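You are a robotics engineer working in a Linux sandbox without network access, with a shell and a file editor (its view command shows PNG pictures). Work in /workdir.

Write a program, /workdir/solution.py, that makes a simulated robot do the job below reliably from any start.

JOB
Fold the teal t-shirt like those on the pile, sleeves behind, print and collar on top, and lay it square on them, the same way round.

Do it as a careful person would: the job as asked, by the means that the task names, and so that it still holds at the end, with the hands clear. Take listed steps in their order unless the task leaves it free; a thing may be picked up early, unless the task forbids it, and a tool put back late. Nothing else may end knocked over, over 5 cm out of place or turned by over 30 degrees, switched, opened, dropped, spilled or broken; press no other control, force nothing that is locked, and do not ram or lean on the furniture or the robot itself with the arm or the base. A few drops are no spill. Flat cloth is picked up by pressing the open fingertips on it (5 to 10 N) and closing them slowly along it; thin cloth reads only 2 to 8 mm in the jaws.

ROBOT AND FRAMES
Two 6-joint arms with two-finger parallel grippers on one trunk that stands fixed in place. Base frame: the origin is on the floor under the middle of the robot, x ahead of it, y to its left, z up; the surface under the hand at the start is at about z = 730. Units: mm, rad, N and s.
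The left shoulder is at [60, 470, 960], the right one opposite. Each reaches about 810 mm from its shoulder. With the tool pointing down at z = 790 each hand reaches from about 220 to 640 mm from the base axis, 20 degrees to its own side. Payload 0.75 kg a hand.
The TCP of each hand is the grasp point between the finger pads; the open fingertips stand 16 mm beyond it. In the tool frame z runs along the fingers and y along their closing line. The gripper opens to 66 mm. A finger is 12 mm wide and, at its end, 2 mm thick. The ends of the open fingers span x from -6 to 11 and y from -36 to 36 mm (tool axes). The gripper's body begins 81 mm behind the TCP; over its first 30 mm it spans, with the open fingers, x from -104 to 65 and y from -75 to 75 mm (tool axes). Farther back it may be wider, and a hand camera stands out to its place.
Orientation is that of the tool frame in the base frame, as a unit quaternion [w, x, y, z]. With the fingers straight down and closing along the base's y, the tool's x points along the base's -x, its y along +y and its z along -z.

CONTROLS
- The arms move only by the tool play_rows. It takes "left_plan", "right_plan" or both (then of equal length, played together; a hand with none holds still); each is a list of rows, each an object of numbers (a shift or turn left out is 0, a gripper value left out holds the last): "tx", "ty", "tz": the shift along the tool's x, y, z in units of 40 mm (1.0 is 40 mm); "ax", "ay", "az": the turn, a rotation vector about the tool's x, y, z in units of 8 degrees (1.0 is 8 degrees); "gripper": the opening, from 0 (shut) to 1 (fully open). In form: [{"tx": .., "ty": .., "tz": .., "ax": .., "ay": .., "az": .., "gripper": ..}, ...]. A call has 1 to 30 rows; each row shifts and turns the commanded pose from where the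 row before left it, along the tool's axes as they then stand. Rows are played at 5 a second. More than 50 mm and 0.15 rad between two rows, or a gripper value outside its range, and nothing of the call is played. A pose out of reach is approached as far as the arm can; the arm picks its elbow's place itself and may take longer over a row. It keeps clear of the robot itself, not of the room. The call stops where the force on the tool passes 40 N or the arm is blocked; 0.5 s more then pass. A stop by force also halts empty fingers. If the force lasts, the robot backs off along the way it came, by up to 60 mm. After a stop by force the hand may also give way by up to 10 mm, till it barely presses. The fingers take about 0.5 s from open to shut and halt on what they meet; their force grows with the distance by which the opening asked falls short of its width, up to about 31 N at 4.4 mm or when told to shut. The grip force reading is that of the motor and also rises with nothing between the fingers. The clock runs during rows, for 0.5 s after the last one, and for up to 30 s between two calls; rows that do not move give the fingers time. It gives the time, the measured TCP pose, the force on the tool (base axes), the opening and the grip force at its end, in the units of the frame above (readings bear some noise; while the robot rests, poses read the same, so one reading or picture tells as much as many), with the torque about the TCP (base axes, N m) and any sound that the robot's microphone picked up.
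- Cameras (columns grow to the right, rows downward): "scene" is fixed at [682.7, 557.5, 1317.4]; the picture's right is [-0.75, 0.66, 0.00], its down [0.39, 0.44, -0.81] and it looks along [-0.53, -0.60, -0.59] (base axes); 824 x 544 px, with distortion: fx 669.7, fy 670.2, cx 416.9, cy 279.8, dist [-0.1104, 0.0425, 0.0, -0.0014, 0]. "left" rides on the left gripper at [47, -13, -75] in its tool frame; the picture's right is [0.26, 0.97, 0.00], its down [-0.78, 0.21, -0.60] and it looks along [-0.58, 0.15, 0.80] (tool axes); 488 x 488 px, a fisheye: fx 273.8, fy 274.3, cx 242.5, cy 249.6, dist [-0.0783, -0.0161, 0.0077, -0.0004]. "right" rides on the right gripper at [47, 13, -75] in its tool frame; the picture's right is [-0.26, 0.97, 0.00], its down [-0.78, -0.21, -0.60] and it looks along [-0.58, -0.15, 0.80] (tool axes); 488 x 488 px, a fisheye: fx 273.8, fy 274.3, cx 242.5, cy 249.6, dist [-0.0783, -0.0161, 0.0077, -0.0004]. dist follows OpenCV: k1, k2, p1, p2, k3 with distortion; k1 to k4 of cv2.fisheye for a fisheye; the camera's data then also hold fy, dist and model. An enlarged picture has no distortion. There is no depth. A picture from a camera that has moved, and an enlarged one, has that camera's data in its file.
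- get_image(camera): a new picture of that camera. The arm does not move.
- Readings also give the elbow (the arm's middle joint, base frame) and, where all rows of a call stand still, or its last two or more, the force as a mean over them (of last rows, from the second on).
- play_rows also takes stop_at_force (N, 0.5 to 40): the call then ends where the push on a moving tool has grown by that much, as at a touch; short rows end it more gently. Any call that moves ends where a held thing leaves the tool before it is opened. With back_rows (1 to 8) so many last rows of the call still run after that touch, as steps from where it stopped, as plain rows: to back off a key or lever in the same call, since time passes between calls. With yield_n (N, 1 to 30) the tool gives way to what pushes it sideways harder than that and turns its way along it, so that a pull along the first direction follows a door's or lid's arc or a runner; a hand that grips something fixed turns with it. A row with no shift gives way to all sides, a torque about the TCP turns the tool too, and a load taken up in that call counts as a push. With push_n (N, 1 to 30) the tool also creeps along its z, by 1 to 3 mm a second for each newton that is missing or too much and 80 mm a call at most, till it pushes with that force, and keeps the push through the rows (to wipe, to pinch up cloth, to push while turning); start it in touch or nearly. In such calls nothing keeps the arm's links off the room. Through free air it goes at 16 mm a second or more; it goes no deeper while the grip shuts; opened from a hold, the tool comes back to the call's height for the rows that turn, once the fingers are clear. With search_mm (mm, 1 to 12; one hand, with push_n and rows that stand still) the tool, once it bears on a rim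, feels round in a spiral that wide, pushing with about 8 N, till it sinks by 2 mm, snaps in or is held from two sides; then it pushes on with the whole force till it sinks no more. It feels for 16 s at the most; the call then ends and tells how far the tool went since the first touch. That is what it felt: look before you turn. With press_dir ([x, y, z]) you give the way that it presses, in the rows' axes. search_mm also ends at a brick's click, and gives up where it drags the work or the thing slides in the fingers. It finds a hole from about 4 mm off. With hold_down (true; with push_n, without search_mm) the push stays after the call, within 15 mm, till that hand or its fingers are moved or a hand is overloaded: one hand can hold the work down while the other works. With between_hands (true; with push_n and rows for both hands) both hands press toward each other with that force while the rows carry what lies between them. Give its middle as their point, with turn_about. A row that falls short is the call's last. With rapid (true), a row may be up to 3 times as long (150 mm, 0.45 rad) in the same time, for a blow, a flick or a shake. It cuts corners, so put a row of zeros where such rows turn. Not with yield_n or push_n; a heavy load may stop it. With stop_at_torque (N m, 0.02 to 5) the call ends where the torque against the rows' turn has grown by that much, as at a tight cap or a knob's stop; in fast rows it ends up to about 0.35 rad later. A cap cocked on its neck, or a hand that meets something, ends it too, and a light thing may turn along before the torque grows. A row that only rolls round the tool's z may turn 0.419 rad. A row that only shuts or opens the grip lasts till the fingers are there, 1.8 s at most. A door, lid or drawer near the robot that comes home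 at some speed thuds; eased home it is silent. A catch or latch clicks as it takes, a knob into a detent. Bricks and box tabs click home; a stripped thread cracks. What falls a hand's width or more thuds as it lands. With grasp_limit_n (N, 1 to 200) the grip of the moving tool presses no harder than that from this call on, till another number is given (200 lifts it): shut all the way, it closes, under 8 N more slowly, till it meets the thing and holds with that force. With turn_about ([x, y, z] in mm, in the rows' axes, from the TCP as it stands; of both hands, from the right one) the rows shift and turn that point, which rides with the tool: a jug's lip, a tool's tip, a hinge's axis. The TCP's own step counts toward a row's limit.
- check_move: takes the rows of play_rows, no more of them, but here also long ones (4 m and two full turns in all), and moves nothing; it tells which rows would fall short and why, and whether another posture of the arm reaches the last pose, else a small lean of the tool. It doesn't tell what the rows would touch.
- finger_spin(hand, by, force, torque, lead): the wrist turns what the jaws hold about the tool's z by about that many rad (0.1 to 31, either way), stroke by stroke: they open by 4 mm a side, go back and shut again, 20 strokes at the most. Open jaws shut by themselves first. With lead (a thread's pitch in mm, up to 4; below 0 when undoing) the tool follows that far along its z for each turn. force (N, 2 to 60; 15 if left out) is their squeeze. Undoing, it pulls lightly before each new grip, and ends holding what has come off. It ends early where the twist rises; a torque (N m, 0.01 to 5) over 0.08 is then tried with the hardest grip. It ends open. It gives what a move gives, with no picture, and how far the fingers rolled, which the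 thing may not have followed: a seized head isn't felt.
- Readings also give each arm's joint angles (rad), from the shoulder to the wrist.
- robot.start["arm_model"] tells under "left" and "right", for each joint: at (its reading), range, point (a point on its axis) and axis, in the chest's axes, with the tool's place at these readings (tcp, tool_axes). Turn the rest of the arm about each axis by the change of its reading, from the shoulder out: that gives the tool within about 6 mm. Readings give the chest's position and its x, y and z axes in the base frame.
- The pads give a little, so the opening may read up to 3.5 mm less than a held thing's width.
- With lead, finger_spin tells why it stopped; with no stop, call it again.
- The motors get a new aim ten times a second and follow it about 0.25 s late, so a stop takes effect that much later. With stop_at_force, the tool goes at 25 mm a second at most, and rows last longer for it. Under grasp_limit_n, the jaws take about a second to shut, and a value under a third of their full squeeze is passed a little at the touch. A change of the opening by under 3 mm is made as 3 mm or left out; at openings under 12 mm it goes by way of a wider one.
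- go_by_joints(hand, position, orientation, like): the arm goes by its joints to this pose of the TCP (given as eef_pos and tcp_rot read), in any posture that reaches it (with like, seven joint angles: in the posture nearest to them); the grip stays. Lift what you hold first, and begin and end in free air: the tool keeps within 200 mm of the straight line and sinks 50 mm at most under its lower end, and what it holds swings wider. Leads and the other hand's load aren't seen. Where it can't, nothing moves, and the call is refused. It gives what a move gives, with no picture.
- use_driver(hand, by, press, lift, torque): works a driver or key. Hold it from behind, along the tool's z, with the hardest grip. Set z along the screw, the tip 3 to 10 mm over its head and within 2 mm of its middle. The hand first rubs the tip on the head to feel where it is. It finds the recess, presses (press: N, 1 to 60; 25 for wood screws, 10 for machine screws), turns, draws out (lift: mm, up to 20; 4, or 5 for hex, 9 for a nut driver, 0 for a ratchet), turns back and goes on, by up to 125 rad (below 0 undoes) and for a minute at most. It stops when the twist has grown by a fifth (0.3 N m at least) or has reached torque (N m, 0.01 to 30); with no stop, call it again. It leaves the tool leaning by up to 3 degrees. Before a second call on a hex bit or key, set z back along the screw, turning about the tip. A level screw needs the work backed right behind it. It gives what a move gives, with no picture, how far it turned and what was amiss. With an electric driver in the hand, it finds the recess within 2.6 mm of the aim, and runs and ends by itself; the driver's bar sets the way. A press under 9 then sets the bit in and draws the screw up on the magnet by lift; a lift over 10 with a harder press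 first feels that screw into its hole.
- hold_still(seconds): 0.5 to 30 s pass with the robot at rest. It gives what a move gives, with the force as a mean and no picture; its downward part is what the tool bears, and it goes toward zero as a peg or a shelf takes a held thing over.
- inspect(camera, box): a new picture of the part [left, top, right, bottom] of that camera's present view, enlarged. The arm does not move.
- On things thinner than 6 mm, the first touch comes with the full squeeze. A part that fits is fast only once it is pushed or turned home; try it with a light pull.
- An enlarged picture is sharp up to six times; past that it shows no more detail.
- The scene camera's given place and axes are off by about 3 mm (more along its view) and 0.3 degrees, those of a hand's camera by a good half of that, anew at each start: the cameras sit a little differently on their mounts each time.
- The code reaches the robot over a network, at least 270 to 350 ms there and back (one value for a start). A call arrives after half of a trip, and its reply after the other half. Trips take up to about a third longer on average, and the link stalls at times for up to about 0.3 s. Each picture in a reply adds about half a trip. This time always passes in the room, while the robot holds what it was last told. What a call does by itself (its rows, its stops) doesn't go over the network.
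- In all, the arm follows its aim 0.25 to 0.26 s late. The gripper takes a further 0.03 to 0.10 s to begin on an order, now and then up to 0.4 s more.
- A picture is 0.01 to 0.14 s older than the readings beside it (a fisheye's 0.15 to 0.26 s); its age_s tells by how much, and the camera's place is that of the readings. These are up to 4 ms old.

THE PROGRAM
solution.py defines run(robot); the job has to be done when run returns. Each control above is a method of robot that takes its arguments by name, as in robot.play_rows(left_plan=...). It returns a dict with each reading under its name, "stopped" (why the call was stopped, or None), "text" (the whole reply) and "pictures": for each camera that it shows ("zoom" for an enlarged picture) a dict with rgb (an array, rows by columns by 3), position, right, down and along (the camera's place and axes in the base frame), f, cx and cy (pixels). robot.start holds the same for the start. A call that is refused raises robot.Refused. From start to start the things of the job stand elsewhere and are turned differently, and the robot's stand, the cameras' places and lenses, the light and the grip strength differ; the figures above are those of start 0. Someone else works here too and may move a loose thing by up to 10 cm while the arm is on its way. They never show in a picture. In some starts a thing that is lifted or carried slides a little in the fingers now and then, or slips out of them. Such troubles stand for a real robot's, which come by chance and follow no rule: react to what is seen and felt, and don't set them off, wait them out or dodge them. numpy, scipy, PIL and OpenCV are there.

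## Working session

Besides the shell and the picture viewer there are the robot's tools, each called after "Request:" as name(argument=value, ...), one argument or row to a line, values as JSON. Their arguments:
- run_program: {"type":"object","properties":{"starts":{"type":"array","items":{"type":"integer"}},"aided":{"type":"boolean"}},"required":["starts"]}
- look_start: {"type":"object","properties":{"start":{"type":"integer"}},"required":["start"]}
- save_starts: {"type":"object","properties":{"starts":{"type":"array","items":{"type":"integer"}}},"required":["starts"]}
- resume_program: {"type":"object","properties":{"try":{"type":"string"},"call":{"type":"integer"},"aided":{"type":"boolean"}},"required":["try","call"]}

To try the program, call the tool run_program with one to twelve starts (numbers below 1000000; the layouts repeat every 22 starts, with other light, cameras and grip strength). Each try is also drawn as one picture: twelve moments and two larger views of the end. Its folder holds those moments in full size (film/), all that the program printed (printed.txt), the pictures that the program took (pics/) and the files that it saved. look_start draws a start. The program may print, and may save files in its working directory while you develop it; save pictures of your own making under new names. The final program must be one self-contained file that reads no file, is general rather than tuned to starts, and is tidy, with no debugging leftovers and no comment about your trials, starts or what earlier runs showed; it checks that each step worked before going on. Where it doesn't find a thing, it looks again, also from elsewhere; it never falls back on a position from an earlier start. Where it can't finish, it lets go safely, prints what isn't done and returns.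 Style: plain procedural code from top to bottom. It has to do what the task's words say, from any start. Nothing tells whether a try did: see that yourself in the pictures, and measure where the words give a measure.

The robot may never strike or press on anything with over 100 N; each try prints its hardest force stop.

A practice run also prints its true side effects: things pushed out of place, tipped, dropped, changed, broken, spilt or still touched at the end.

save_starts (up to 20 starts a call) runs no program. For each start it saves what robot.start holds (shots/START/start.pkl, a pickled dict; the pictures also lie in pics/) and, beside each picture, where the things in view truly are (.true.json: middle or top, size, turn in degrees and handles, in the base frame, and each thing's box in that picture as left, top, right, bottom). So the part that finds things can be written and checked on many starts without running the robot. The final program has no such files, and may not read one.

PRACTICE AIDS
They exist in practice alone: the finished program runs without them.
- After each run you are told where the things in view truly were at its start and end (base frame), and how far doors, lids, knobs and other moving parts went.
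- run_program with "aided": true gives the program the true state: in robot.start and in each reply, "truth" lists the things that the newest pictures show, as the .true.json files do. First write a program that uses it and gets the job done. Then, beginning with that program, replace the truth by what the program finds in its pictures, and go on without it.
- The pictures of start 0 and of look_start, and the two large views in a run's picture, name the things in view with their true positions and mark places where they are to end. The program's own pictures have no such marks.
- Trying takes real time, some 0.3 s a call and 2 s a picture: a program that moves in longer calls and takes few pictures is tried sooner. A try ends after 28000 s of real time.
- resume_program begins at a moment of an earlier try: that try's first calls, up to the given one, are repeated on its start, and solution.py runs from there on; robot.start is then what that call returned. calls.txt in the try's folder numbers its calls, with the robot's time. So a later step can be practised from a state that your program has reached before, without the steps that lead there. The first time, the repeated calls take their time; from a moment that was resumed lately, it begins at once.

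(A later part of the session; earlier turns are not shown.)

```bash
cd /workdir/src; cat d_look.py; cat b_see.py
```

```text
# ---------------------------------------------------------------- finding things

def picture(name):
    """A new picture; that of a hand comes with the camera's true place and axes."""
    reply = state["robot"].get_image(camera=name)
    state["truth"] = {**state.get("truth", {}), name: reply.get("truth", [])}  #DEV
    camera = dict(reply["pictures"][name])
    if name in HANDS:
        tcp, (offset, twist) = reading(name)[0], state["error"][name]
        camera["position"] = tcp + offset + twist @ (camera["position"] - tcp)
        camera.update({axis: twist @ camera[axis] for axis in ("right", "down", "along")})
    return camera


def scene_view():
    return top_view(picture("scene"), TABLE + 3)


def changed(before):
    """Whether the shirt or the pile has moved since an earlier view of the scene camera."""
    now = scene_view()
    count = [cv2.erode(np.uint8((bare < -0.8) & (cloth > 0.8)), np.ones((4, 4))).sum() for bare, cloth in ((before, now), (now, before))]
    if max(count): log("changed", count)  #DEV
    return min(count) > 80


def look_from(x, y):
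    """Pictures of a place on the table from both hands and the scene camera."""
    travel({hand: (np.array([x, y + SIDE[hand] * 170, TABLE + 225]), lean(down(-SIDE[hand] * 90), -SIDE[hand] * 90, -8))
            for hand in HANDS})
    jaws(66)
    return {name: picture(name) for name in (*HANDS, "scene")}


def places_round(point):
    """A place to look from, then others nearby."""
    x, y = np.clip(point[0], 280, 430), np.clip(point[1], -40, 200)
    return [(x, y), (x - 60, y - 60), (x + 40, y + 50)]


def find_flat_shirt(near):
    """Finds the shirt as it lies spread out, and from its known outline the hands' true poses."""
    for place in places_round(at(near, -120, 0)):
        cameras = look_from(*place)
        view = sum(top_view(camera, TABLE + 3) for camera in cameras.values())
        frame, errors, misfit = fit_cameras(cameras, search(view, FLAT_SHIRT, near, 600, 60))
        log("flat", frame, {k: np.r_[v[:3], np.degrees(v[3:])] for k, v in errors.items() if k in HANDS}, {k: round(v, 2) for k, v in misfit.items()})  #DEV
        if max(misfit[hand] for hand in HANDS) < 2:
            return frame, cameras, errors
    raise Trouble("no shirt is seen lying flat with its hem toward the robot")


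def correct_hands(cameras, errors):
    for hand in HANDS:
        tcp, eye, twist = reading(hand)[0], cameras[hand]["position"], turn(errors[hand][3:])
        state["error"][hand] = (eye + errors[hand][:3] + twist @ (tcp - eye) - tcp, twist)
        state["aim"][hand] = pose_of(hand)


def find_hem(near):
    for place in places_round(at(near, HEM + 20, 0)):
        view = sum(top_view(camera, TABLE + 3) for camera in look_from(*place).values()) / 2
        frame, seen, fit = refine(view, HEM_END, search(view, HEM_END, near, 140, 25))
        log("hem", at(frame, HEM, -BODY), at(frame, HEM, BODY), round(seen, 2), round(fit, 2))  #DEV
        if seen > 0.45 and fit > 0.85:
            return frame
    raise Trouble("the shirt's hem does not show")


def locate(views, pattern, near, radius, swing):
    """The frame of a print as the top views agree on it, or None."""
    found = []
    for name, view in views.items():
        frame, seen, fit = refine(view, PRINT, search(view, PRINT, near, radius, swing))
        log("  print", name, frame, round(seen, 2), round(fit, 2))  #DEV
        if seen > 0.5 and fit > 0.5:
            found.append((refine(view, pattern, frame)[0], seen * fit ** 2 * (0.3 if name == "scene" else 1)))
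    if not found:
        return None
    best = max(found, key=lambda item: item[1])[0]
    frames, weights = zip(*[item for item in found if (np.abs(item[0] - best) < [20, 20, 12]).all()])
    return np.average(frames, axis=0, weights=weights)


def find_front(near, z, pattern):
    """Finds the shirt as it lies print up; also returns the top views."""
    for place in places_round(at(near, -40, 0)):
        views = {name: top_view(camera, z) for name, camera in look_from(*place).items()}
        frame = locate(views, pattern, near, 170, 35)
        log("front", frame)  #DEV
        if frame is not None:
            return frame, views
    raise Trouble("the shirt's print does not show")


def edge(view, frame, start, way, longest):
    """How far the cloth reaches from a point (a, b) along a way; None if the view does not tell."""
    runs = np.arange(0, longest, 1.)
    lines = [np.array(start) + side * np.array(way[::-1]) + np.outer(runs, way) for side in (-8, 0, 8)]
    shown = sample(view, frame, np.array(lines)).mean(0)
    table = np.flatnonzero(shown < -0.2)
    return runs[table[0]] - 1 if len(table) and shown[max(table[0] - 8, 0)] > 0.2 else None


def find_pile(near, z=PILE_PRINT, radius=150, swing=35):
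    """Finds the print on top of the pile, looking straight down on it with the right hand."""
    for dx, dy in ((0, 0), (-70, 50), (50, -40), (0, 0)):
        tip = np.array([np.clip(near[0] + dx - 20, 280, 520), max(near[1] + dy + 10, -380), z + 195])
        travel({RIGHT: (tip, lean(down(90), 90, -10))})
        jaws(66, [RIGHT])
        frame = locate({name: top_view(picture(name), z) for name in (RIGHT, "scene")}, PRINT, near, radius, swing)
        log("pile", frame, pile_truth())  #DEV
        if frame is not None:
            if np.linalg.norm(frame[:2] - tip[:2]) < 120:
                return frame
            near = frame
    raise Trouble("the top of the pile does not show")


# ---------------------------------------------------------------- seeing

PIXEL = 2.
CORNER = np.array([40., -660.])
GRID = np.stack(np.meshgrid(np.arange(CORNER[0], 880, PIXEL), np.arange(CORNER[1], 660, PIXEL), indexing="ij"), -1)
OWN = np.stack(np.meshgrid(*[np.arange(-420, 421, PIXEL)] * 2, indexing="ij"), -1)


def depth_in(polygons):
    """How far each point of OWN lies inside the polygons (below 0 outside)."""
    mask = np.zeros((1681, 1681), np.uint8)
    for polygon in polygons:
        cv2.fillPoly(mask, [np.round((np.array(polygon)[:, ::-1] + 420) * 2).astype(np.int32)], 1)
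    inside, outside = (cv2.distanceTransform(m, cv2.DIST_L2, 5) for m in (mask, 1 - mask))
    return np.float64(inside - outside)[::4, ::4] / 2


def mirrored(points):
    return [(a, -b) for a, b in reversed(points)]


IN_SHIRT = depth_in([HALF_OUTLINE + mirrored(HALF_OUTLINE)])
IN_PRINT = depth_in(LEAVES + [mirrored(leaf) for leaf in LEAVES])

# Patterns weigh where cloth (above 0) and where print or table (below 0) should show.
FLAT_SHIRT = np.clip(IN_SHIRT / 3, -1, 1) * (np.abs(IN_SHIRT) < 25)
PRINT = np.clip(-IN_PRINT, -1.6, 1) * (IN_PRINT > -9) * (np.abs(OWN[..., 1]) > 3)
HEM_END = FLAT_SHIRT * (OWN[..., 0] < HEM + 75)
SHOULDERS = FLAT_SHIRT * (OWN[..., 0] > 40) * (np.abs(OWN[..., 1]) < 150)
FLANKS = FLAT_SHIRT * (OWN[..., 0] > -220) * (OWN[..., 0] < -110)


def project(camera, points):
    """The pixels at which a camera sees points; those that it cannot see fall off the picture."""
    x, y, z = np.moveaxis((points - camera["position"]) @ np.array([camera[k] for k in ("right", "down", "along")]).T, -1, 0)
    k = camera["dist"]
    r = np.hypot(x, y) + 1e-9
    angle = np.arctan2(r, z)
    if camera["model"] == "fisheye":
        seen = angle < 1.1
        scale = angle * np.polyval([*k[::-1], 1], angle ** 2) / r
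        u, v = x * scale, y * scale
    else:
        seen = angle < 0.8
        x, y = x / np.maximum(z, 1), y / np.maximum(z, 1)
        rr = x * x + y * y
        scale = np.polyval([k[4], k[1], k[0], 1], rr)
        u = x * scale + 2 * k[2] * x * y + k[3] * (rr + 2 * x * x)
        v = y * scale + 2 * k[3] * x * y + k[2] * (rr + 2 * y * y)
    return np.where(seen, camera["f"] * u + camera["cx"], -9), camera["fy"] * v + camera["cy"]


def top_view(camera, z):
    """The plane at height z from above: 1 for teal, -1 for light things, 0 for dark or unseen ones."""
    red, green, blue = np.moveaxis(cv2.GaussianBlur(camera["rgb"].astype(np.float32), (0, 0), 0.8), -1, 0)
    teal = (np.minimum(green, 1.4 * blue) - red) / (green + red + 12)
    cloth = np.median(green[teal > 0.2]) if (teal > 0.2).any() else 100
    dark = cv2.morphologyEx(np.uint8((teal < 0.12) & (red < 0.68 * cloth)), cv2.MORPH_OPEN, np.ones((4, 4)))
    picture = np.clip((teal - 0.13) / 0.07, -1, 1) * (1 - cv2.dilate(dark, np.ones((5, 5))))
    u, v = project(camera, np.dstack([GRID, np.full(GRID.shape[:2], z)]))
    return cv2.remap(np.float32(picture), np.float32(u), np.float32(v), cv2.INTER_LINEAR)


def sample(view, frame, own):
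    """What a top view shows at points given by their a and b."""
    points = frame[:2] + own @ np.array([heading(frame[2]), heading(frame[2] + 90)])[:, :2]
    return map_coordinates(view, np.moveaxis((points - CORNER) / PIXEL, -1, 0), float, order=2, prefilter=False)


def search(view, pattern, near, radius, swing):
    """The frame, within radius and swing of another, in which a pattern best fits a top view."""
    half = int(np.hypot(*OWN[pattern != 0].T).max() / PIXEL) + 1
    middle = OWN.shape[0] // 2
    padded = np.pad(view, half)
    far = np.linalg.norm(GRID - near[:2], axis=-1) > radius
    best = (-np.inf, near)
    for yaw in near[2] + np.arange(-swing, swing + 1, 5):
        matrix = cv2.getRotationMatrix2D((middle, middle), yaw, 1) + [[0, 0, half - middle]] * 2
        score = cv2.matchTemplate(padded, cv2.warpAffine(np.float32(pattern), matrix, (2 * half + 1,) * 2), cv2.TM_CCORR)
        score[far] = -np.inf
        cell = np.unravel_index(score.argmax(), score.shape)
        if score[cell] > best[0]:
            best = (score[cell], np.array([*GRID[cell], yaw]))
    return best[1]


def refine(view, pattern, frame):
    """Returns the nearest best fit, the share of the pattern that shows and how well that agrees."""
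    own, weight = OWN[pattern != 0], pattern[pattern != 0]
    frame = minimize(lambda f: -sample(view, f, own) @ weight, frame, method="Nelder-Mead",
                     options=dict(initial_simplex=frame - 1 + 4 * np.eye(4, 3), xatol=0.1, fatol=1)).x
    shown = sample(view, frame, own)
    seen = np.abs(shown) @ np.abs(weight) + 1e-6
    return frame, seen / np.abs(weight).sum(), shown @ weight / seen


def rim_rays(camera):
    """Rays from a camera to where cloth borders on the table."""
    view = top_view(camera, TABLE + 3)
    cloth = np.uint8(view > 0)
    rim = (cloth > cv2.erode(cloth, np.ones((3, 3)))) & (cv2.erode(view, np.ones((5, 5))) < -0.6)
    rim &= cv2.dilate(view, np.ones((5, 5))) > 0.6
    rim &= cv2.dilate(cv2.erode(np.uint8(view == 0), np.ones((2, 2))), np.ones((7, 7))) == 0
    points = np.c_[GRID[rim], np.full(rim.sum(), TABLE + 3)]
    rays = points - camera["position"]
    return rays[rays[:, 2] < -0.35 * np.linalg.norm(rays, axis=1)]


def rim_misfit(camera, rays, frame, error):
    """How far those rays miss the flat shirt's outline, if the camera is off by error (a shift and a turn)."""
    eye = camera["position"] + error[:3]
    rays = rays @ turn(error[3:]).T
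    rays = rays * ((TABLE + 3 - eye[2]) / np.minimum(rays[:, 2], -1))[:, None]
    own = ((eye + rays)[:, :2] - frame[:2]) @ np.array([heading(frame[2]), heading(frame[2] + 90)])[:, :2].T
    miss = map_coordinates(IN_SHIRT, (own.T + 420) / PIXEL, order=1, mode="nearest") - PIXEL / 2
    return miss / (np.linalg.norm(rays, axis=1) / camera["f"] + 0.7)


def fit_cameras(cameras, frame):
    """Fits the flat shirt's frame and each camera's error together; also returns each camera's misfit."""
    rays = {}
    for name, camera in cameras.items():
        found = rim_rays(camera)
        rays[name] = found[np.abs(rim_misfit(camera, found, frame, np.zeros(6))) < (8 if name == "scene" else 35)]
    spread = np.array([[3] * 3 + [0.005] * 3 if name == "scene" else [6] * 3 + [0.08] * 3 for name in cameras])

    def misfits(x):
        errors = x[3:].reshape(-1, 6) * spread
        return [rim_misfit(cameras[name], rays[name], frame + x[:3], error) for name, error in zip(cameras, errors)]

    x = np.zeros(3 + spread.size)
    for scale in (5, 1.5, 0.5):
        def residuals(x):
            miss = 0.3 * np.concatenate(misfits(x)) / scale
            return np.r_[scale * np.sign(miss) * np.sqrt(np.log1p(miss ** 2)), x[3:]]
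        x = least_squares(residuals, x, max_nfev=40).x
    quality = [np.median(np.abs(miss)) if len(miss) > 150 else np.inf for miss in misfits(x)]
    return frame + x[:3], dict(zip(cameras, x[3:].reshape(-1, 6) * spread)), dict(zip(cameras, quality))
```

```bash
cd /workdir/runs; for d in 017_* 018_*; do echo "== $d"; grep -E "^(push|return|stroke|pile|endpile|pushed|TROUBLE|STOP|SHORT)" $d/log.txt | sed -e 's/array//g' | awk '{ if ($1=="pushed") {sub(/\| l .*\| r/,"| r"); print} else print }' | cut -c1-170; done | head -330
```

```text
== 017_start44
pile [ 450.  -310.6    0.6] [([ 444., -310.,    2.]), ([ 455., -317.,   -1.])]
push [ 90.  160.   24.   -6.4] [ 391.5 -161.7   -5.8] -10
pushed t=123/413  | r [ 415 -280  741] e[ 3 -4 10] F[ -9 -12  14] w65.9 g0
pile [ 380.7 -160.8    2.3] [([ 381., -165.,    3.]), ([ 399., -183.,    0.])]
pile [ 380.  -161.     2.3] [([ 381., -165.,    3.]), ([ 399., -183.,    0.])]
pile [ 381.4 -162.5    4.6] [([ 381., -164.,    2.]), ([ 399., -183.,    0.])]
== 017_start46
pile [ 309.  -306.2    5.1] [([ 310., -302.,    5.]), ([ 324., -307.,    2.])]
push [ 90. 150. -18. -12.] [ 357.6 -164.3   -6.9] -8
pushed t=149/501  | r [ 295 -274  740] e[-2 -3  8] F[-12 -17  22] w65.8 g0
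pile [ 352.2 -165.2   -5.8] [([ 353., -164.,   -6.]), ([ 358., -189.,   -7.])]
pile [ 352.2 -164.9   -5.7] [([ 353., -164.,   -6.]), ([ 358., -189.,   -7.])]
pile [ 352.2 -163.9   -5.7] [([ 353., -164.,   -6.]), ([ 358., -189.,   -7.])]
pile [ 357.6 -169.3   -4. ] [([ 352., -163.,   -6.]), ([ 358., -189.,   -7.])]
== 017_start47
pile [ 483.  -364.5   -6.7] [([ 484., -367.,   -7.]), ([ 493., -382.,  -10.])]
push [ 90. 200.  36.  -8.] [ 397.4 -183.8  -14.7] -9
pushed t=135/448  | r [ 431 -310  740] e[11 -7  8] F[14  0  8] w65.9 g0
pile [ 404.7 -161.6  -22.9] [([ 403., -163.,  -24.]), ([ 409., -192.,  -23.])]
pile [ 405.  -161.6  -23. ] [([ 403., -163.,  -24.]), ([ 409., -192.,  -23.])]
pile [ 413.4 -165.   -17.5] [([ 404., -159.,  -27.]), ([ 409., -192.,  -23.])]
== 017_start52
pile [ 500.8 -348.   -28.2] [([ 506., -344.,  -29.]), ([ 510., -351.,  -31.])]
push [180. 150. -18.  -6.] [ 402.8 -234.4  -34.2] -6
pushed t=156/545  | r [ 486 -345  735] e[-1  4 -3] F[12  5 -4] w66.1 g0
pile [ 381.  -248.3  -24.8] [([ 385., -246.,  -25.]), ([ 400., -257.,  -28.])]
push [90. 40.  0.  0.] [ 397.8 -212.   -24.8] -6
pushed t=173/565  | r [ 349 -315  741] e[-1  1 10] F[-16 -12  17] w65.9 g0
pile [ 401.5 -213.3  -26.9] [([ 405., -211.,  -27.]), ([ 414., -233.,  -30.])]
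pile [ 401.4 -213.2  -27. ] [([ 405., -211.,  -27.]), ([ 414., -233.,  -30.])]
pile [ 403.1 -223.6  -23. ] [([ 407., -210.,  -30.]), ([ 415., -233.,  -31.])]
SHORT out of reach, approached as far as the arm can: row 8 (row 8: joint 5 at its end (1 is at the shoulder); short by 1.0 mm and 0.052 rad)
== 017_start54
pile [ 466.  -320.1   18.6] [([ 468., -322.,   19.]), ([ 481., -323.,   16.])]
push [ 90.  170.   18.  -27.2] [ 399.6 -163.6   -8.6] -13
pushed t=143/487  | r [ 381 -276  742] e[ 4  0 12] F[-4 -7 17] w66.0 g0
pile [ 397.  -158.4   -7.9] [([ 399., -160.,   -8.]), ([ 409., -184.,  -10.])]
pile [ 396.9 -158.4   -7.9] [([ 399., -160.,   -8.]), ([ 409., -184.,  -10.])]
pile [ 397.  -158.5   -7.9] [([ 399., -160.,   -8.]), ([ 409., -184.,  -10.])]
pile [ 396.8 -158.6   -7.9] [([ 399., -160.,   -8.]), ([ 409., -184.,  -10.])]
pile [ 394.8 -151.8   -5.3] [([ 398., -157.,  -11.]), ([ 409., -183.,  -11.])]
== 017_start55
pile [ 502.  -347.     1.5] [([ 501., -345.,    2.]), ([ 512., -352.,   -1.])]
push [ 90.  190.   36.  -15.2] [ 407.2 -182.3  -13.7] -5
pushed t=107/446  | r [ 430 -305  733] e[ 2 -1 -5] F[14  6 -5] w65.9 g0
pile [ 433.3 -174.8  -13.7] [([ 433., -174.,  -14.]), ([ 444., -201.,  -14.])]
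pile [ 433.3 -175.   -13.7] [([ 433., -174.,  -14.]), ([ 444., -201.,  -14.])]
SHORT out of reach, approached as far as the arm can: row 4 (row 4: the arm would meet the other arm; short by 15.0 mm and 0.07 rad)
SHORT out of reach, approached as far as the arm can: row 1 (row 1: the arm would meet the other arm; short by 21.0 mm and 0.105 rad)
SHORT out of reach, approached as far as the arm can: row 1 (row 1: the arm would meet the other arm; short by 21.0 mm and 0.105 rad)
pile [ 432.5 -174.4  -14. ] [([ 433., -174.,  -14.]), ([ 444., -201.,  -14.])]
SHORT out of reach, approached as far as the arm can: row 7 (row 7: joint 2 at its end (1 is at the shoulder); short by 11.0 mm and 0.035 rad)
SHORT out of reach, approached as far as the arm can: row 1 (row 1: joint 2 at its end (1 is at the shoulder); short by 18.0 mm and 0.07 rad)
pile [ 432.8 -175.1  -13.9] [([ 433., -174.,  -14.]), ([ 444., -201.,  -14.])]
SHORT out of reach, approached as far as the arm can: row 1 (row 1: joint 2 at its end (1 is at the shoulder); short by 12.0 mm and 0.0 rad)
SHORT out of reach, approached as far as the arm can: row 1 (row 1: joint 2 at its end (1 is at the shoulder); short by 12.0 mm and 0.0 rad)
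SHORT out of reach, approached as far as the arm can: row 1 (row 1: joint 2 at its end (1 is at the shoulder); short by 12.0 mm and 0.0 rad)
SHORT out of reach, approached as far as the arm can: row 4 (row 4: joint 2 at its end (1 is at the shoulder); short by 16.0 mm and 0.0 rad)
SHORT out of reach, approached as far as the arm can: row 1 (row 1: joint 2 at its end (1 is at the shoulder); short by 9.0 mm and 0.0 rad)
STOP t=206/731 stopped in row 13 (right hand): the held thin | l [ 468   42 1145] e[0 0 0] F[ 4 -5  5] w2.6 g29 | r [ 323 -137 1117] e[0 0 0] F[-2 -3 -4] w0.0 g22
TROUBLE the shirt slipped out of the right hand
endpile [([ 433., -174.,  -14.]), ([ 444., -201.,  -14.])]
== 017_start60
pile [ 357.  -335.3   32.8] [([ 359., -337.,   32.]), ([ 371., -342.,   29.])]
push [ 90. 190. -12. -38.] [ 351.2 -145.4   -5.2] 1
pushed t=142/492  | r [ 282 -251  740] e[7 4 9] F[ 1 -2 14] w65.3 g0
pile [ 346.2 -138.5   -5.3] [([ 347., -141.,   -6.]), ([ 354., -166.,   -7.])]
pile [ 346.1 -138.5   -5.3] [([ 347., -141.,   -6.]), ([ 354., -166.,   -7.])]
pile [ 358.2 -138.8    2.1] [([ 347., -141.,   -6.]), ([ 354., -166.,   -7.])]
SHORT out of reach, approached as far as the arm can: row 8 (row 8: joint 5 at its end (1 is at the shoulder); short by 2.0 mm and 0.07 rad)
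== 017_start65
pile [ 530.1 -350.5   -7.2] [([ 532., -352.,   -7.]), ([ 541., -367.,  -10.])]
pile [ 529.7 -350.6   -7.2] [([ 532., -352.,   -7.]), ([ 541., -367.,  -10.])]
push [180. 200.  -6. -32.] [ 355.2 -252.9  -39.2] -12
pushed t=137/453  | r [ 428 -372  734] e[ 0  3 -5] F[ 11   4 -10] w66.0 g0
pile [ 329.4 -267.5  -25.2] [([ 330., -269.,  -26.]), ([ 346., -278.,  -30.])]
push [90.  60.   0.   4.8] [ 352.7 -212.2  -20.4] -6
pushed t=155/469  | r [ 329 -325  740] e[1 1 8] F[-8 -6 17] w66.0 g0
pile [ 351.6 -207.2  -18.2] [([ 352., -208.,  -19.]), ([ 365., -231.,  -23.])]
pile [ 351.7 -207.1  -18.3] [([ 352., -208.,  -19.]), ([ 365., -231.,  -23.])]
pile [ 351.7 -207.4  -18.2] [([ 352., -208.,  -19.]), ([ 365., -231.,  -23.])]
pile [ 351.8 -207.2  -18.2] [([ 352., -208.,  -19.]), ([ 365., -231.,  -23.])]
pile [ 365.3 -210.2  -16.4] [([ 352., -208.,  -19.]), ([ 365., -231.,  -23.])]
== 018_start44
pile [ 449.9 -310.6    0.7] [([ 444., -310.,    2.]), ([ 455., -317.,   -1.])]
push [ 90. 120.  36. -24.] [ 399.8 -201.6  -23.3] -12
pushed t=140/919  | r [ 378 -316  738] e[0 1 5] F[2 0 2] w65.7 g0
pile [ 406.3 -197.6  -17.9] [([ 405., -202.,  -17.]), ([ 415., -227.,  -18.])]
pile [ 406.5 -197.8  -17.9] [([ 405., -202.,  -17.]), ([ 415., -227.,  -18.])]
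pile [ 394.  -201.   -25.1] [([ 405., -202.,  -18.]), ([ 415., -227.,  -18.])]
SHORT right hand : row 8 (row 8: joint 5 at its end (1 is at the shoulder); short by 2.0 mm and 0.07 rad) t=228/1381  | l [333 329 996] e[ 3 -1 -4] F[ 8 -5  2] w65.7 g0 |
SHORT right hand : row 1 (row 1: joint 5 at its end (1 is at the shoulder); short by 3.0 mm and 0.035 rad) t=230/1382  | l [333 329 996] e[ 3 -1 -4] F[ 8 -5  1] w65.7 g0 
return [ 406.5 -197.8  -17.9] [ 449.9 -310.6    0.7] 124.1
stroke [-90.  120.   24.   14.4] 17.4 [20, 26, 26, 26]
SHORT right hand : row 1 (row 1: joint 5 at its end (1 is at the shoulder); short by 3.0 mm and 0.052 rad) t=233/1388  | l [333 329 997] e[ 3 -1 -4] F[ 7 -4  0] w65.7 g0 
SHORT right hand : row 2 (row 2: joint 5 at its end (1 is at the shoulder); short by 3.0 mm and 0.035 rad) t=234/1389  | l [333 329 997] e[ 3 -1 -4] F[ 6 -4  1] w65.7 g0 
pushed t=250/1454  | r [ 370 -216  742] e[-11  -9  -5] F[-8 -8  0] w65.9 g0
pile [ 407.7 -316.   -10.2] [([ 412., -310.,   -2.]), ([ 422., -315.,   -2.])]
return [ 418.9 -309.7   -2.9] [ 449.9 -310.6    0.7] 31.5
stroke [ 0.  30.  -6.  -1.2] 8.4 [8, 16, 20, 24]
STOP stopped in row 1 (right hand): the force on the tool passed its limit at 40 N (the readings are from after the stop); the commanded pose is now the measured one t=27
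pushed t=273/1526 stopped in row 1 (right hand): the force on t | r [ 333 -291  746] e[0 0 0] F[0 3 5] w65.9 g0
pile [ 447.2 -310.5   -8.2] [([ 449., -304.,   -1.]), ([ 449., -310.,   -2.])]
return [ 458.2 -303.8   -0.9] [ 449.9 -310.6    0.7] 11.0
endpile [([ 449., -304.,   -1.]), ([ 449., -310.,   -2.])]
== 018_start46
pile [ 309.2 -306.4    5.1] [([ 310., -302.,    5.]), ([ 324., -307.,    2.])]
push [ 90. 150. -18. -12.] [ 357.9 -164.5   -6.9] -9
pushed t=126/837  | r [ 299 -273  739] e[ 4 -2  6] F[ -6 -14  17] w65.8 g0
pile [ 355.1 -163.8   -6.3] [([ 356., -163.,   -6.]), ([ 360., -189.,   -7.])]
pile [ 355.2 -163.6   -6.3] [([ 356., -163.,   -6.]), ([ 360., -189.,   -7.])]
pile [ 361.7 -167.1  -12. ] [([ 356., -163.,   -6.]), ([ 360., -189.,   -7.])]
return [ 355.2 -163.6   -6.3] [ 309.2 -306.4    5.1] 151.0
stroke [-90. 150. -18.  12.] 1.5 [14, 26, 26, 26]
pushed t=231/1378  | r [ 312 -208  737] e[-3  2 -8] F[ 7 12 -9] w66.1 g0
pile [ 339.  -309.7   -3.5] [([ 332., -299.,    2.]), ([ 350., -301.,    1.])]
return [ 332.  -307.2    2.3] [ 309.2 -306.4    5.1] 23.2
stroke [180.   20.    0.    2.4] 3.5 [26, 26, 26, 26]
pushed t=253/1439  | r [ 424 -272  734] e[ -4   3 -11] F[10  5 -7] w66.1 g0
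pile [ 306.  -310.8   -4.8] [([ 303., -301.,    0.]), ([ 318., -304.,    0.])]
return [ 299.  -308.2    0.9] [ 309.2 -306.4    5.1] 12.1
endpile [([ 303., -301.,    0.]), ([ 318., -304.,    0.])]
== 018_start47
pile [ 482.9 -364.4   -6.5] [([ 484., -367.,   -7.]), ([ 493., -382.,  -10.])]
push [ 90. 200.  36.  -8.] [ 396.9 -183.8  -14.5] -8
pushed t=142/939  | r [ 426 -309  736] e[-2  1  0] F[-10  -7   2] w65.9 g0
pile [ 413.7 -169.8  -23.5] [([ 412., -171.,  -24.]), ([ 414., -185.,  -25.])]
pile [ 413.4 -169.9  -23.5] [([ 412., -171.,  -24.]), ([ 414., -185.,  -25.])]
pile [ 420.2 -177.3  -21.3] [([ 412., -171.,  -24.]), ([ 414., -185.,  -25.])]
return [ 413.4 -169.9  -23.5] [ 482.9 -364.4   -6.5] 208.1
stroke [  0. 190. -24.   0.] 84.0 [26, 26, 26, 26]
pushed t=244/1468  | r [ 455 -217  737] e[-2  2 -6] F[ 7 10 -4] w65.9 g0
pile [ 557.9 -267.5  -16.5] [([ 553., -262.,  -20.]), ([ 551., -271.,  -23.])]
return [ 550.4 -260.6  -18.7] [ 482.9 -364.4   -6.5] 125.1
endpile [([ 553., -262.,  -20.]), ([ 551., -271.,  -23.])]
== 018_start52
pile [ 500.7 -347.8  -28.2] [([ 506., -344.,  -29.]), ([ 510., -351.,  -31.])]
push [180. 150. -18.  -6.] [ 402.7 -234.3  -34.2] -6
pushed t=146/948  | r [ 488 -347  736] e[3 1 0] F[15  3 -2] w66.1 g0
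pile [ 384.4 -250.   -25.1] [([ 389., -248.,  -25.]), ([ 403., -259.,  -29.])]
push [90. 40.  0.  0.] [ 401.4 -213.8  -25.1] -4
pushed t=164/974  | r [ 353 -317  742] e[ 0  1 13] F[-11  -8  18] w65.9 g0
pile [ 405.1 -219.   -27. ] [([ 409., -217.,  -27.]), ([ 416., -237.,  -29.])]
pile [ 405.2 -218.8  -27. ] [([ 409., -217.,  -27.]), ([ 416., -237.,  -29.])]
pile [ 400.4 -235.7  -26.1] [([ 409., -217.,  -28.]), ([ 416., -237.,  -29.])]
return [ 405.2 -218.8  -27. ] [ 500.7 -347.8  -28.2] 160.5
stroke [  0. 160. -24.   0.] 7.2 [26, 26, 26, 26]
pushed t=264/1512  | r [ 424 -244  737] e[ 1 16 -6] F[ 8 10 -8] w65.9 g0
pile [ 520.1 -338.8  -16.9] [([ 525., -312.,  -19.]), ([ 521., -323.,  -22.])]
return [ 522.2 -321.4  -17.7] [ 500.7 -347.8  -28.2] 37.4
stroke [-90.   30.    0.    1.2] 21.6 [8, 18, 20, 24]
pushed t=288/1570  | r [ 532 -249  737] e[ 4 22  3] F[12  9  0] w66.1 g0
pile [ 505.5 -367.2  -17.2] [([ 511., -340.,  -19.]), ([ 513., -342.,  -21.])]
return [ 507.6 -349.8  -18.1] [ 500.7 -347.8  -28.2] 16.8
endpile [([ 511., -340.,  -19.]), ([ 513., -342.,  -21.])]
== 018_start54
pile [ 466.3 -320.3   18.7] [([ 468., -322.,   19.]), ([ 481., -323.,   16.])]
push [ 90. 160.  24. -32.] [ 394.4 -177.3  -13.3] -12
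pushed t=135/903  | r [ 370 -289  741] e[ 3 -1 10] F[-6 -9 15] w65.7 g0
pile [ 392.6 -173.1  -12.5] [([ 394., -175.,  -13.]), ([ 403., -196.,  -15.])]
pile [ 392.6 -173.5  -12.5] [([ 394., -175.,  -13.]), ([ 403., -196.,  -15.])]
pile [ 394.6 -173.3  -10.7] [([ 395., -174.,  -15.]), ([ 403., -194.,  -16.])]
SHORT right hand : row 8 (row 8: joint 5 at its end (1 is at the shoulder); short by 2.0 mm and 0.052 rad) t=216/1340  | l [331 327 997] e[ 1 -3 -3] F[ 9 -5  0] w66.0 g0 
SHORT right hand : row 1 (row 1: joint 5 at its end (1 is at the shoulder); short by 5.0 mm and 0.035 rad) t=218/1342  | l [331 327 997] e[ 1 -3 -3] F[ 7 -4 -1] w66.0 g0 
return [ 392.6 -173.5  -12.5] [ 466.3 -320.3   18.7] 170.8
stroke [-90.  170.   24.   20.4] 22.3 [16, 26, 26, 26]
SHORT right hand : row 1 (row 1: joint 5 at its end (1 is at the shoulder); short by 5.0 mm and 0.052 rad) t=221/1347  | l [331 328 997] e[ 1 -2 -3] F[ 5 -3 -1] w66.0 g0 
pushed t=240/1427  | r [ 372 -249  735] e[ -9  -4 -10] F[-3 -2 -7] w65.7 g0
pile [ 407.6 -336.8   10.5] [([ 405., -330.,    8.]), ([ 418., -328.,    5.])]
return [ 405.8 -337.7    8.7] [ 466.3 -320.3   18.7] 64.6
endpile [([ 405., -330.,    8.]), ([ 418., -328.,    5.])]
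== 018_start55
pile [ 502.  -347.1    1.5] [([ 501., -345.,    2.]), ([ 512., -352.,   -1.])]
push [ 90.  190.   36.  -15.2] [ 407.3 -182.4  -13.7] -5
pushed t=111/801  | r [ 430 -305  734] e[ 0  0 -5] F[ 0 -2 -3] w65.9 g0
pile [ 434.3 -173.6  -13.6] [([ 434., -173.,  -14.]), ([ 444., -202.,  -13.])]
pile [ 434.4 -173.9  -13.6] [([ 434., -173.,  -14.]), ([ 444., -202.,  -13.])]
pile [ 437.5 -172.   -15.9] [([ 436., -170.,  -16.]), ([ 444., -201.,  -14.])]
return [ 434.4 -173.9  -13.6] [ 502.  -347.1    1.5] 187.3
stroke [-90.  190.   24.   15.2] 11.7 [8, 26, 26, 26]
pushed t=223/1355  | r [ 428 -262  734] e[ -5   3 -13] F[13 13 -9] w65.8 g0
pile [ 448.6 -355.3   -1.8] [([ 443., -348.,   -2.]), ([ 448., -353.,   -2.])]
return [ 446.  -357.9    0.5] [ 502.  -347.1    1.5] 57.1
stroke [  0.  50. -12.  -6.] 26.7 [8, 18, 26, 26]
pushed t=246/1423  | r [ 383 -309  741] e[-1  4  2] F[-8 -4  7] w65.8 g0
pile [ 499.9 -360.7   -6.2] [([ 494., -353.,   -7.]), ([ 495., -361.,   -7.])]
return [ 497.2 -363.1   -3.9] [ 502.  -347.1    1.5] 18.6
endpile [([ 494., -353.,   -7.]), ([ 495., -361.,   -7.])]
== 018_start60
pile [ 356.9 -335.7   32.7] [([ 359., -337.,   32.]), ([ 371., -342.,   29.])]
push [ 90. 190. -12. -38.] [ 351.2 -145.8   -5.3] 1
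pushed t=139/876  | r [ 281 -251  740] e[4 5 9] F[ 1  0 13] w65.6 g0
pile [ 353.3 -139.9   -9.5] [([ 354., -142.,  -10.]), ([ 359., -170.,  -10.])]
pile [ 353.4 -139.8   -9.6] [([ 354., -142.,  -10.]), ([ 359., -170.,  -10.])]
pile [ 360.3 -145.3   -3.3] [([ 354., -142.,  -10.]), ([ 359., -170.,  -10.])]
SHORT right hand : row 8 (row 8: joint 5 at its end (1 is at the shoulder); short by 2.0 mm and 0.105 rad) t=226/1341  | l [330 331 996] e[ 1  1 -4] F[ 8 -4  1] w66.0 g0 
SHORT right hand : row 1 (row 1: joint 5 at its end (1 is at the shoulder); short by 6.0 mm and 0.087 rad) t=228/1342  | l [330 331 996] e[ 1  1 -4] F[ 8 -4  0] w66.0 g0 
return [ 353.4 -139.8   -9.6] [ 356.9 -335.7   32.7] 205.9
stroke [-90. 200. -12.  40.] 10.4 [12, 26, 26, 16]
SHORT right hand : row 1 (row 1: joint 5 at its end (1 is at the shoulder); short by 6.0 mm and 0.087 rad) t=231/1348  | l [330 331 996] e[ 0  1 -4] F[ 6 -4  0] w66.0 g0 
SHORT right hand : row 2 (row 2: joint 5 at its end (1 is at the shoulder); short by 5.0 mm and 0.087 rad) t=233/1349  | l [330 331 996] e[ 0  1 -4] F[ 6 -4  0] w66.0 g0 
SHORT right hand : row 2 (row 2: joint 5 at its end (1 is at the shoulder); short by 6.0 mm and 0.105 rad) t=234/1350  | l [330 331 996] e[ 0  1 -4] F[ 5 -3  1] w66.0 g0 
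pushed t=253/1447  | r [ 278 -268  738] e[-3 -2 -7] F[  2   5 -10] w65.7 g0
pile [ 377.9 -330.9   39.7] [([ 367., -324.,   32.]), ([ 377., -321.,   29.])]
return [ 369.1 -331.5   33.4] [ 356.9 -335.7   32.7] 12.9
endpile [([ 367., -324.,   32.]), ([ 377., -321.,   29.])]
== 018_start65
pile [ 530.1 -350.7   -7.1] [([ 532., -352.,   -7.]), ([ 541., -367.,  -10.])]
pile [ 529.6 -350.6   -7.3] [([ 532., -352.,   -7.]), ([ 541., -367.,  -10.])]
push [ 90.  180.   36.  -14.4] [ 463.5 -183.2  -21.7] -5
pushed t=115/704  | r [ 470 -309  737] e[ 3 -2  2] F[-2 -6  3] w66.0 g0
pile [ 490.7 -184.   -22.3] [([ 492., -185.,  -23.]), ([ 497., -209.,  -22.])]
pile [ 490.1 -183.8  -22.4] [([ 492., -185.,  -23.]), ([ 497., -209.,  -22.])]
pile [ 494.  -186.5  -28. ] [([ 493., -184.,  -23.]), ([ 497., -208.,  -22.])]
return [ 490.1 -183.8  -22.4] [ 529.6 -350.6   -7.3] 172.9
stroke [  0. 150. -24.   0.] 89.3 [26, 26, 26, 26]
pushed t=216/1212  | r [ 504 -200  736] e[-5  6 -9] F[ 7  8 -6] w66.0 g0
pile [ 608.5 -269.7  -16.5] [([ 605., -264.,  -13.]), ([ 602., -289.,  -12.])]
return [ 604.1 -267.8  -10.9] [ 529.6 -350.6   -7.3] 111.5
endpile [([ 605., -264.,  -13.]), ([ 602., -289.,  -12.])]
```

```bash
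cd /workdir/dev; ls; cat dry2.py; cat st2.py | head -60
```

```text
an4.py
crop.py
dry.py
dry2.py
e1.py
e10.py
e11.py
e2.py
e3.py
e4.py
e5.py
e6.py
e7.py
e8.py
e9.py
fin.py
geo.py
lib0.py
lib1.py
lib2.py
mont.py
prt.py
reg.py
src_016
st2.py
stage.py
t1.py
t2.py
t3.py
t4.py
t5.py
t6.py
t7.py
tmpl.py
top.py
tv.py
# kinematic dry run of solution.py with mocked seeing; tracks joints by IK
import sys,pickle,numpy as np,json,os,time
from scipy.spatial.transform import Rotation as Rot
sys.path.insert(0,'/workdir/dev')
from tv import tf,tp
D='/tmp/dry'+sys.argv[1]; os.makedirs(D,exist_ok=True); os.chdir(D)
src=open('/workdir/solution.py').read()
def mkfk(m,chest):
    J=m['at']; P=np.array(m['point'],float)+chest; A=np.array(m['axis'],float); A/=np.linalg.norm(A,axis=1)[:,None]+1e-12; q0=np.array(m['at']); rng=np.array(m['range'])
    free=rng[:,1]-rng[:,0]>0.1
    def fk(q):
        R=np.eye(3); t=np.zeros(3); ax=[];pt=[]; Ms=Rot.from_rotvec(A*(q-q0)[:,None]).as_matrix()
        for i in range(len(J)):
            ax.append(R@A[i]); pt.append(R@P[i]+t); t=t+R@(P[i]-Ms[i]@P[i]); R=R@Ms[i]
        p=R@(np.array(m['tcp'])+chest)+t; Q=R@np.array(m['tool_axes']).T
        return p,Q,np.vstack([np.cross(ax,p-np.array(pt)).T,200*np.array(ax).T])*free
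    return fk,q0.copy(),rng
ls=np.linspace
BOX=np.array([(x,y,z) for X,Y,Z in ((ls(-104,-30,6),ls(-28,28,5),ls(-95,-135,4)),(ls(-30,30,4),ls(-75,75,9),(-75,-90,-105)),((45,65),(-25,0,25),(-70,-90)),((-35,0,35),(-35,0,35),(-130,-160,-200))) for x in X for y in Y for z in Z],float)
def in_fn(n):
    f=sys._getframe()
    while f:
        if f.f_code.co_name==n: return True
        f=f.f_back
for st in sys.argv[1:]:
    open('log.txt','w'); st=int(st)
    d=pickle.load(open(f'/workdir/shots/{st}/start.pkl','rb'))
    g={}; exec(src,g); n=[0]; K={s:mkfk(d['arm_model'][s],np.array(d['chest position'])) for s in('left','right')}; Qs={s:K[s][1] for s in K}; warn={}
    def note(k,v):
        f=sys._getframe(); names=[]
        while f: names.append(f.f_code.co_name); f=f.f_back
        nm=[x for x in names if x in('take_hem','take_side','take_middle','turn_over','fold_in_half','fold_onto_pile','fetch_pile','return_pile','find_pile','look_from')][:1]
        k=(k,*nm); warn[k]=max(warn.get(k,-1e9),round(v))
    cur={}
    class R:
        start=d
        def play_rows(self,**k):
            r=dict(d,text=''); m=max(len(k.get(s+'_plan',[])) for s in K); assert 1<=m<=30
            for i in range(m):
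                for s in K:
                    p,Q=cur.setdefault(s,g['reading'](s))
                    if s+'_plan' not in k: continue
                    row=k[s+'_plan'][i]; t=np.array([row[x] for x in('tx','ty','tz')])*40; a=np.radians(np.array([row[x] for x in('ax','ay','az')])*8)
                    assert np.linalg.norm(t)<50 and np.linalg.norm(a)<.15
                    p,Q=cur[s]=(p+Q@t,Q@Rot.from_rotvec(a).as_matrix()); q=Qs[s]
                    for it in range(3):
                        pp,QQ,J=K[s][0](q); e=np.r_[p-pp,200*Rot.from_matrix(Q@QQ.T).as_rotvec()]; q=q+J.T@np.linalg.solve(J@J.T+30*np.eye(6),e)
                    Qs[s]=q; over=np.degrees(np.maximum(K[s][2][:,0]-q,q-K[s][2][:,1])); over[2]=-99
                    if over.max()>-3: note('%s q%d'%(s[0],over.argmax()),over.max())
                    if np.linalg.norm(e)>8: note(s[0]+' ik',np.linalg.norm(e))
                if np.linalg.norm(cur['left'][0]-cur['right'][0])<420:
                    A,B=[cur[s][0]+BOX@cur[s][1].T for s in K]; dd=np.linalg.norm(A[:,None]-B[None],axis=-1).min()
                    if dd<30: note('near',-dd)
                    if os.environ.get('V') and in_fn(os.environ['V']) and i%3==0: print('%3.0f'%dd,*[(cur[s][0].round().astype(int),(cur[s][1][:,2]*100).round().astype(int),np.degrees(Qs[s])[[0,1,3,4,5,6]].round().astype(int)) for s in K][0],'|',*[(cur[s][0].round().astype(int),(cur[s][1][:,2]*100).round().astype(int),np.degrees(Qs[s])[[4,5,6]].round().astype(int)) for s in K][1])
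            if os.environ.get('Q') and in_fn(os.environ['Q']): print(cur['right'][0].round(),cur['right'][1][:,2].round(2),np.degrees(Qs['right']).round())
            for s in K:
                p,Q=cur[s]; r[s+'_eef_pos']=p; q=Rot.from_matrix(Q).as_quat(); r[s+'_tcp_rot']=[q[3],*q[:3]]; r[s+'_ft_force']=[0,0,20]; r[s+'_gripper_width']=3
            n[0]+=m*0.2+0.85
            return r
        def get_image(self,camera): return d
        def inspect(self,**k): return d
    W={'shirt':tf(st),'pile':np.array({3:(484,-367,-7),17:(504,-320,1),21:(532,-352,-7)}.get(st,tp(st)),float)}
    def flat(near):
        if 'n' in W: W['shirt'][0]+=234-min(g['at'](W['shirt'],-344,b)[0] for b in(-143,143))+12
        W['n']=1; g['look_from'](*g['places_round'](g['at'](W['shirt'],-120,0))[0]); return W['shirt'].copy(),None,None
    def front(near,z,pattern):
        g['look_from'](*g['places_round'](g['at'](near,-40,0))[0])
        own=np.stack(g['within'](near,np.moveaxis(g['GRID'],-1,0)),-1); v=np.where((own[...,0]>-115)&(own[...,0]<104)&(np.abs(own[...,1])<np.where(np.abs(own[...,0]+20)<50,225,167)),1.,-1.)
        return near,dict(left=v,right=v)
    def locate(views,pattern,near,*a):
        if 'p' not in W: W['p']=1; return W['pile']
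        return near
    g.update(find_hem=lambda n:n,changed=lambda b:False,survey=lambda *a:None,pat=lambda *a:None,find_flat_shirt=flat,correct_hands=lambda *a:None,find_front=front,locate=locate,tell=lambda t:None,finish=lambda:None,pile_truth=lambda:None,top_view=lambda *a:0,search=lambda *a:None,picture=lambda n:None,show=lambda t:None)
    for k in ('moved','unmoved'): g[k]=lambda *a:k=='unmoved'
    t0=time.time(); g['run'](R())
    print(st,'sim %.0f cpu %.0f'%(n[0],time.time()-t0),warn,[l.strip() for l in open('log.txt') if l.startswith(('UNR','TROU','push','stroke'))][:7])
# stage montage: flipped, half, packet (hand camera, calibrated), zoom
from tv import *
def calib2(d):
    l=looks0(d)[0]; return calib(d,[os.path.basename(f)[:-4] for f in l])
def looks0(d):
    fs=sorted(glob.glob(d+'/pics/*.png')); nm=[os.path.basename(f)[4:-4] for f in fs]
    return [fs[i:i+3] for i in range(3,len(fs)-2) if nm[i:i+3]==['left','right','scene']]
if __name__=='__main__':
    rows=[]; H=int(os.environ.get('H',250))
    for d in sys.argv[1:]:
        C=calib2(d); L=looks0(d); r=[]
        def fit(im): return cv2.resize(im,None,fx=H/im.shape[0],fy=H/im.shape[0],interpolation=cv2.INTER_AREA)
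        r.append(fit(geo.ortho(fix(L[-2][0],C),736,700,200,330,-220,1.5)))
        r.append(fit(geo.ortho(fix(L[-1][1],C),742,560,200,440,-100,1.2)))
        z=sorted(glob.glob(d+'/pics/*zoom.png')); fs=sorted(glob.glob(d+'/pics/*_right.png'))
        if z:
            f=[f for f in fs if f<z[0]][-1]; c=fix(f,C); x,y=c['position'][:2]
            r.append(fit(geo.ortho(c,795,x+200,x-140,y+170,y-130,1))); r.append(fit(cv2.imread(z[0])[...,::-1]))
        im=np.hstack(r).copy(); cv2.putText(im,os.path.basename(d),(5,18),0,0.55,(255,0,0),2); rows.append(im)
    w=max(r.shape[1] for r in rows)
    geo.save('/workdir/pics/m.png',np.vstack([np.pad(r,((0,0),(0,w-r.shape[1]),(0,0))) for r in rows]))
```

```bash
cd /workdir/runs/018_start44; ls; grep -n "40 N" calls.txt | cut -c1-600; tail -40 calls.txt | cut -c1-220; cat printed.txt | tail -20
```

```text
calls.txt
film
film.png
log.txt
pics
printed.txt
solution.py
147 272.6 s play_rows
148 275.0 s play_rows
149 279.1 s play_rows
150 280.2 s play_rows
151 280.5 s get_image
152 281.0 s get_image
153 283.9 s play_rows
154 284.9 s play_rows
155 286.0 s play_rows
156 286.3 s inspect
157 286.8 s get_image
158 290.0 s play_rows
159 292.0 s play_rows
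160 293.7 s play_rows
161 294.9 s play_rows
162 296.9 s play_rows
163 298.6 s play_rows
164 299.8 s play_rows
165 301.8 s play_rows
166 303.5 s play_rows
167 305.1 s play_rows
168 307.1 s play_rows
169 308.8 s play_rows
170 310.0 s play_rows
171 312.0 s play_rows
172 313.7 s play_rows
173 314.9 s play_rows
174 316.9 s play_rows
175 318.6 s play_rows
176 322.2 s play_rows
177 324.3 s play_rows
178 325.9 s play_rows
179 330.4 s play_rows
180 331.4 s play_rows
181 332.4 s play_rows
182 332.7 s inspect
183 333.2 s get_image
184 336.6 s play_rows
185 337.0 s get_image
186 337.4 s get_image
```

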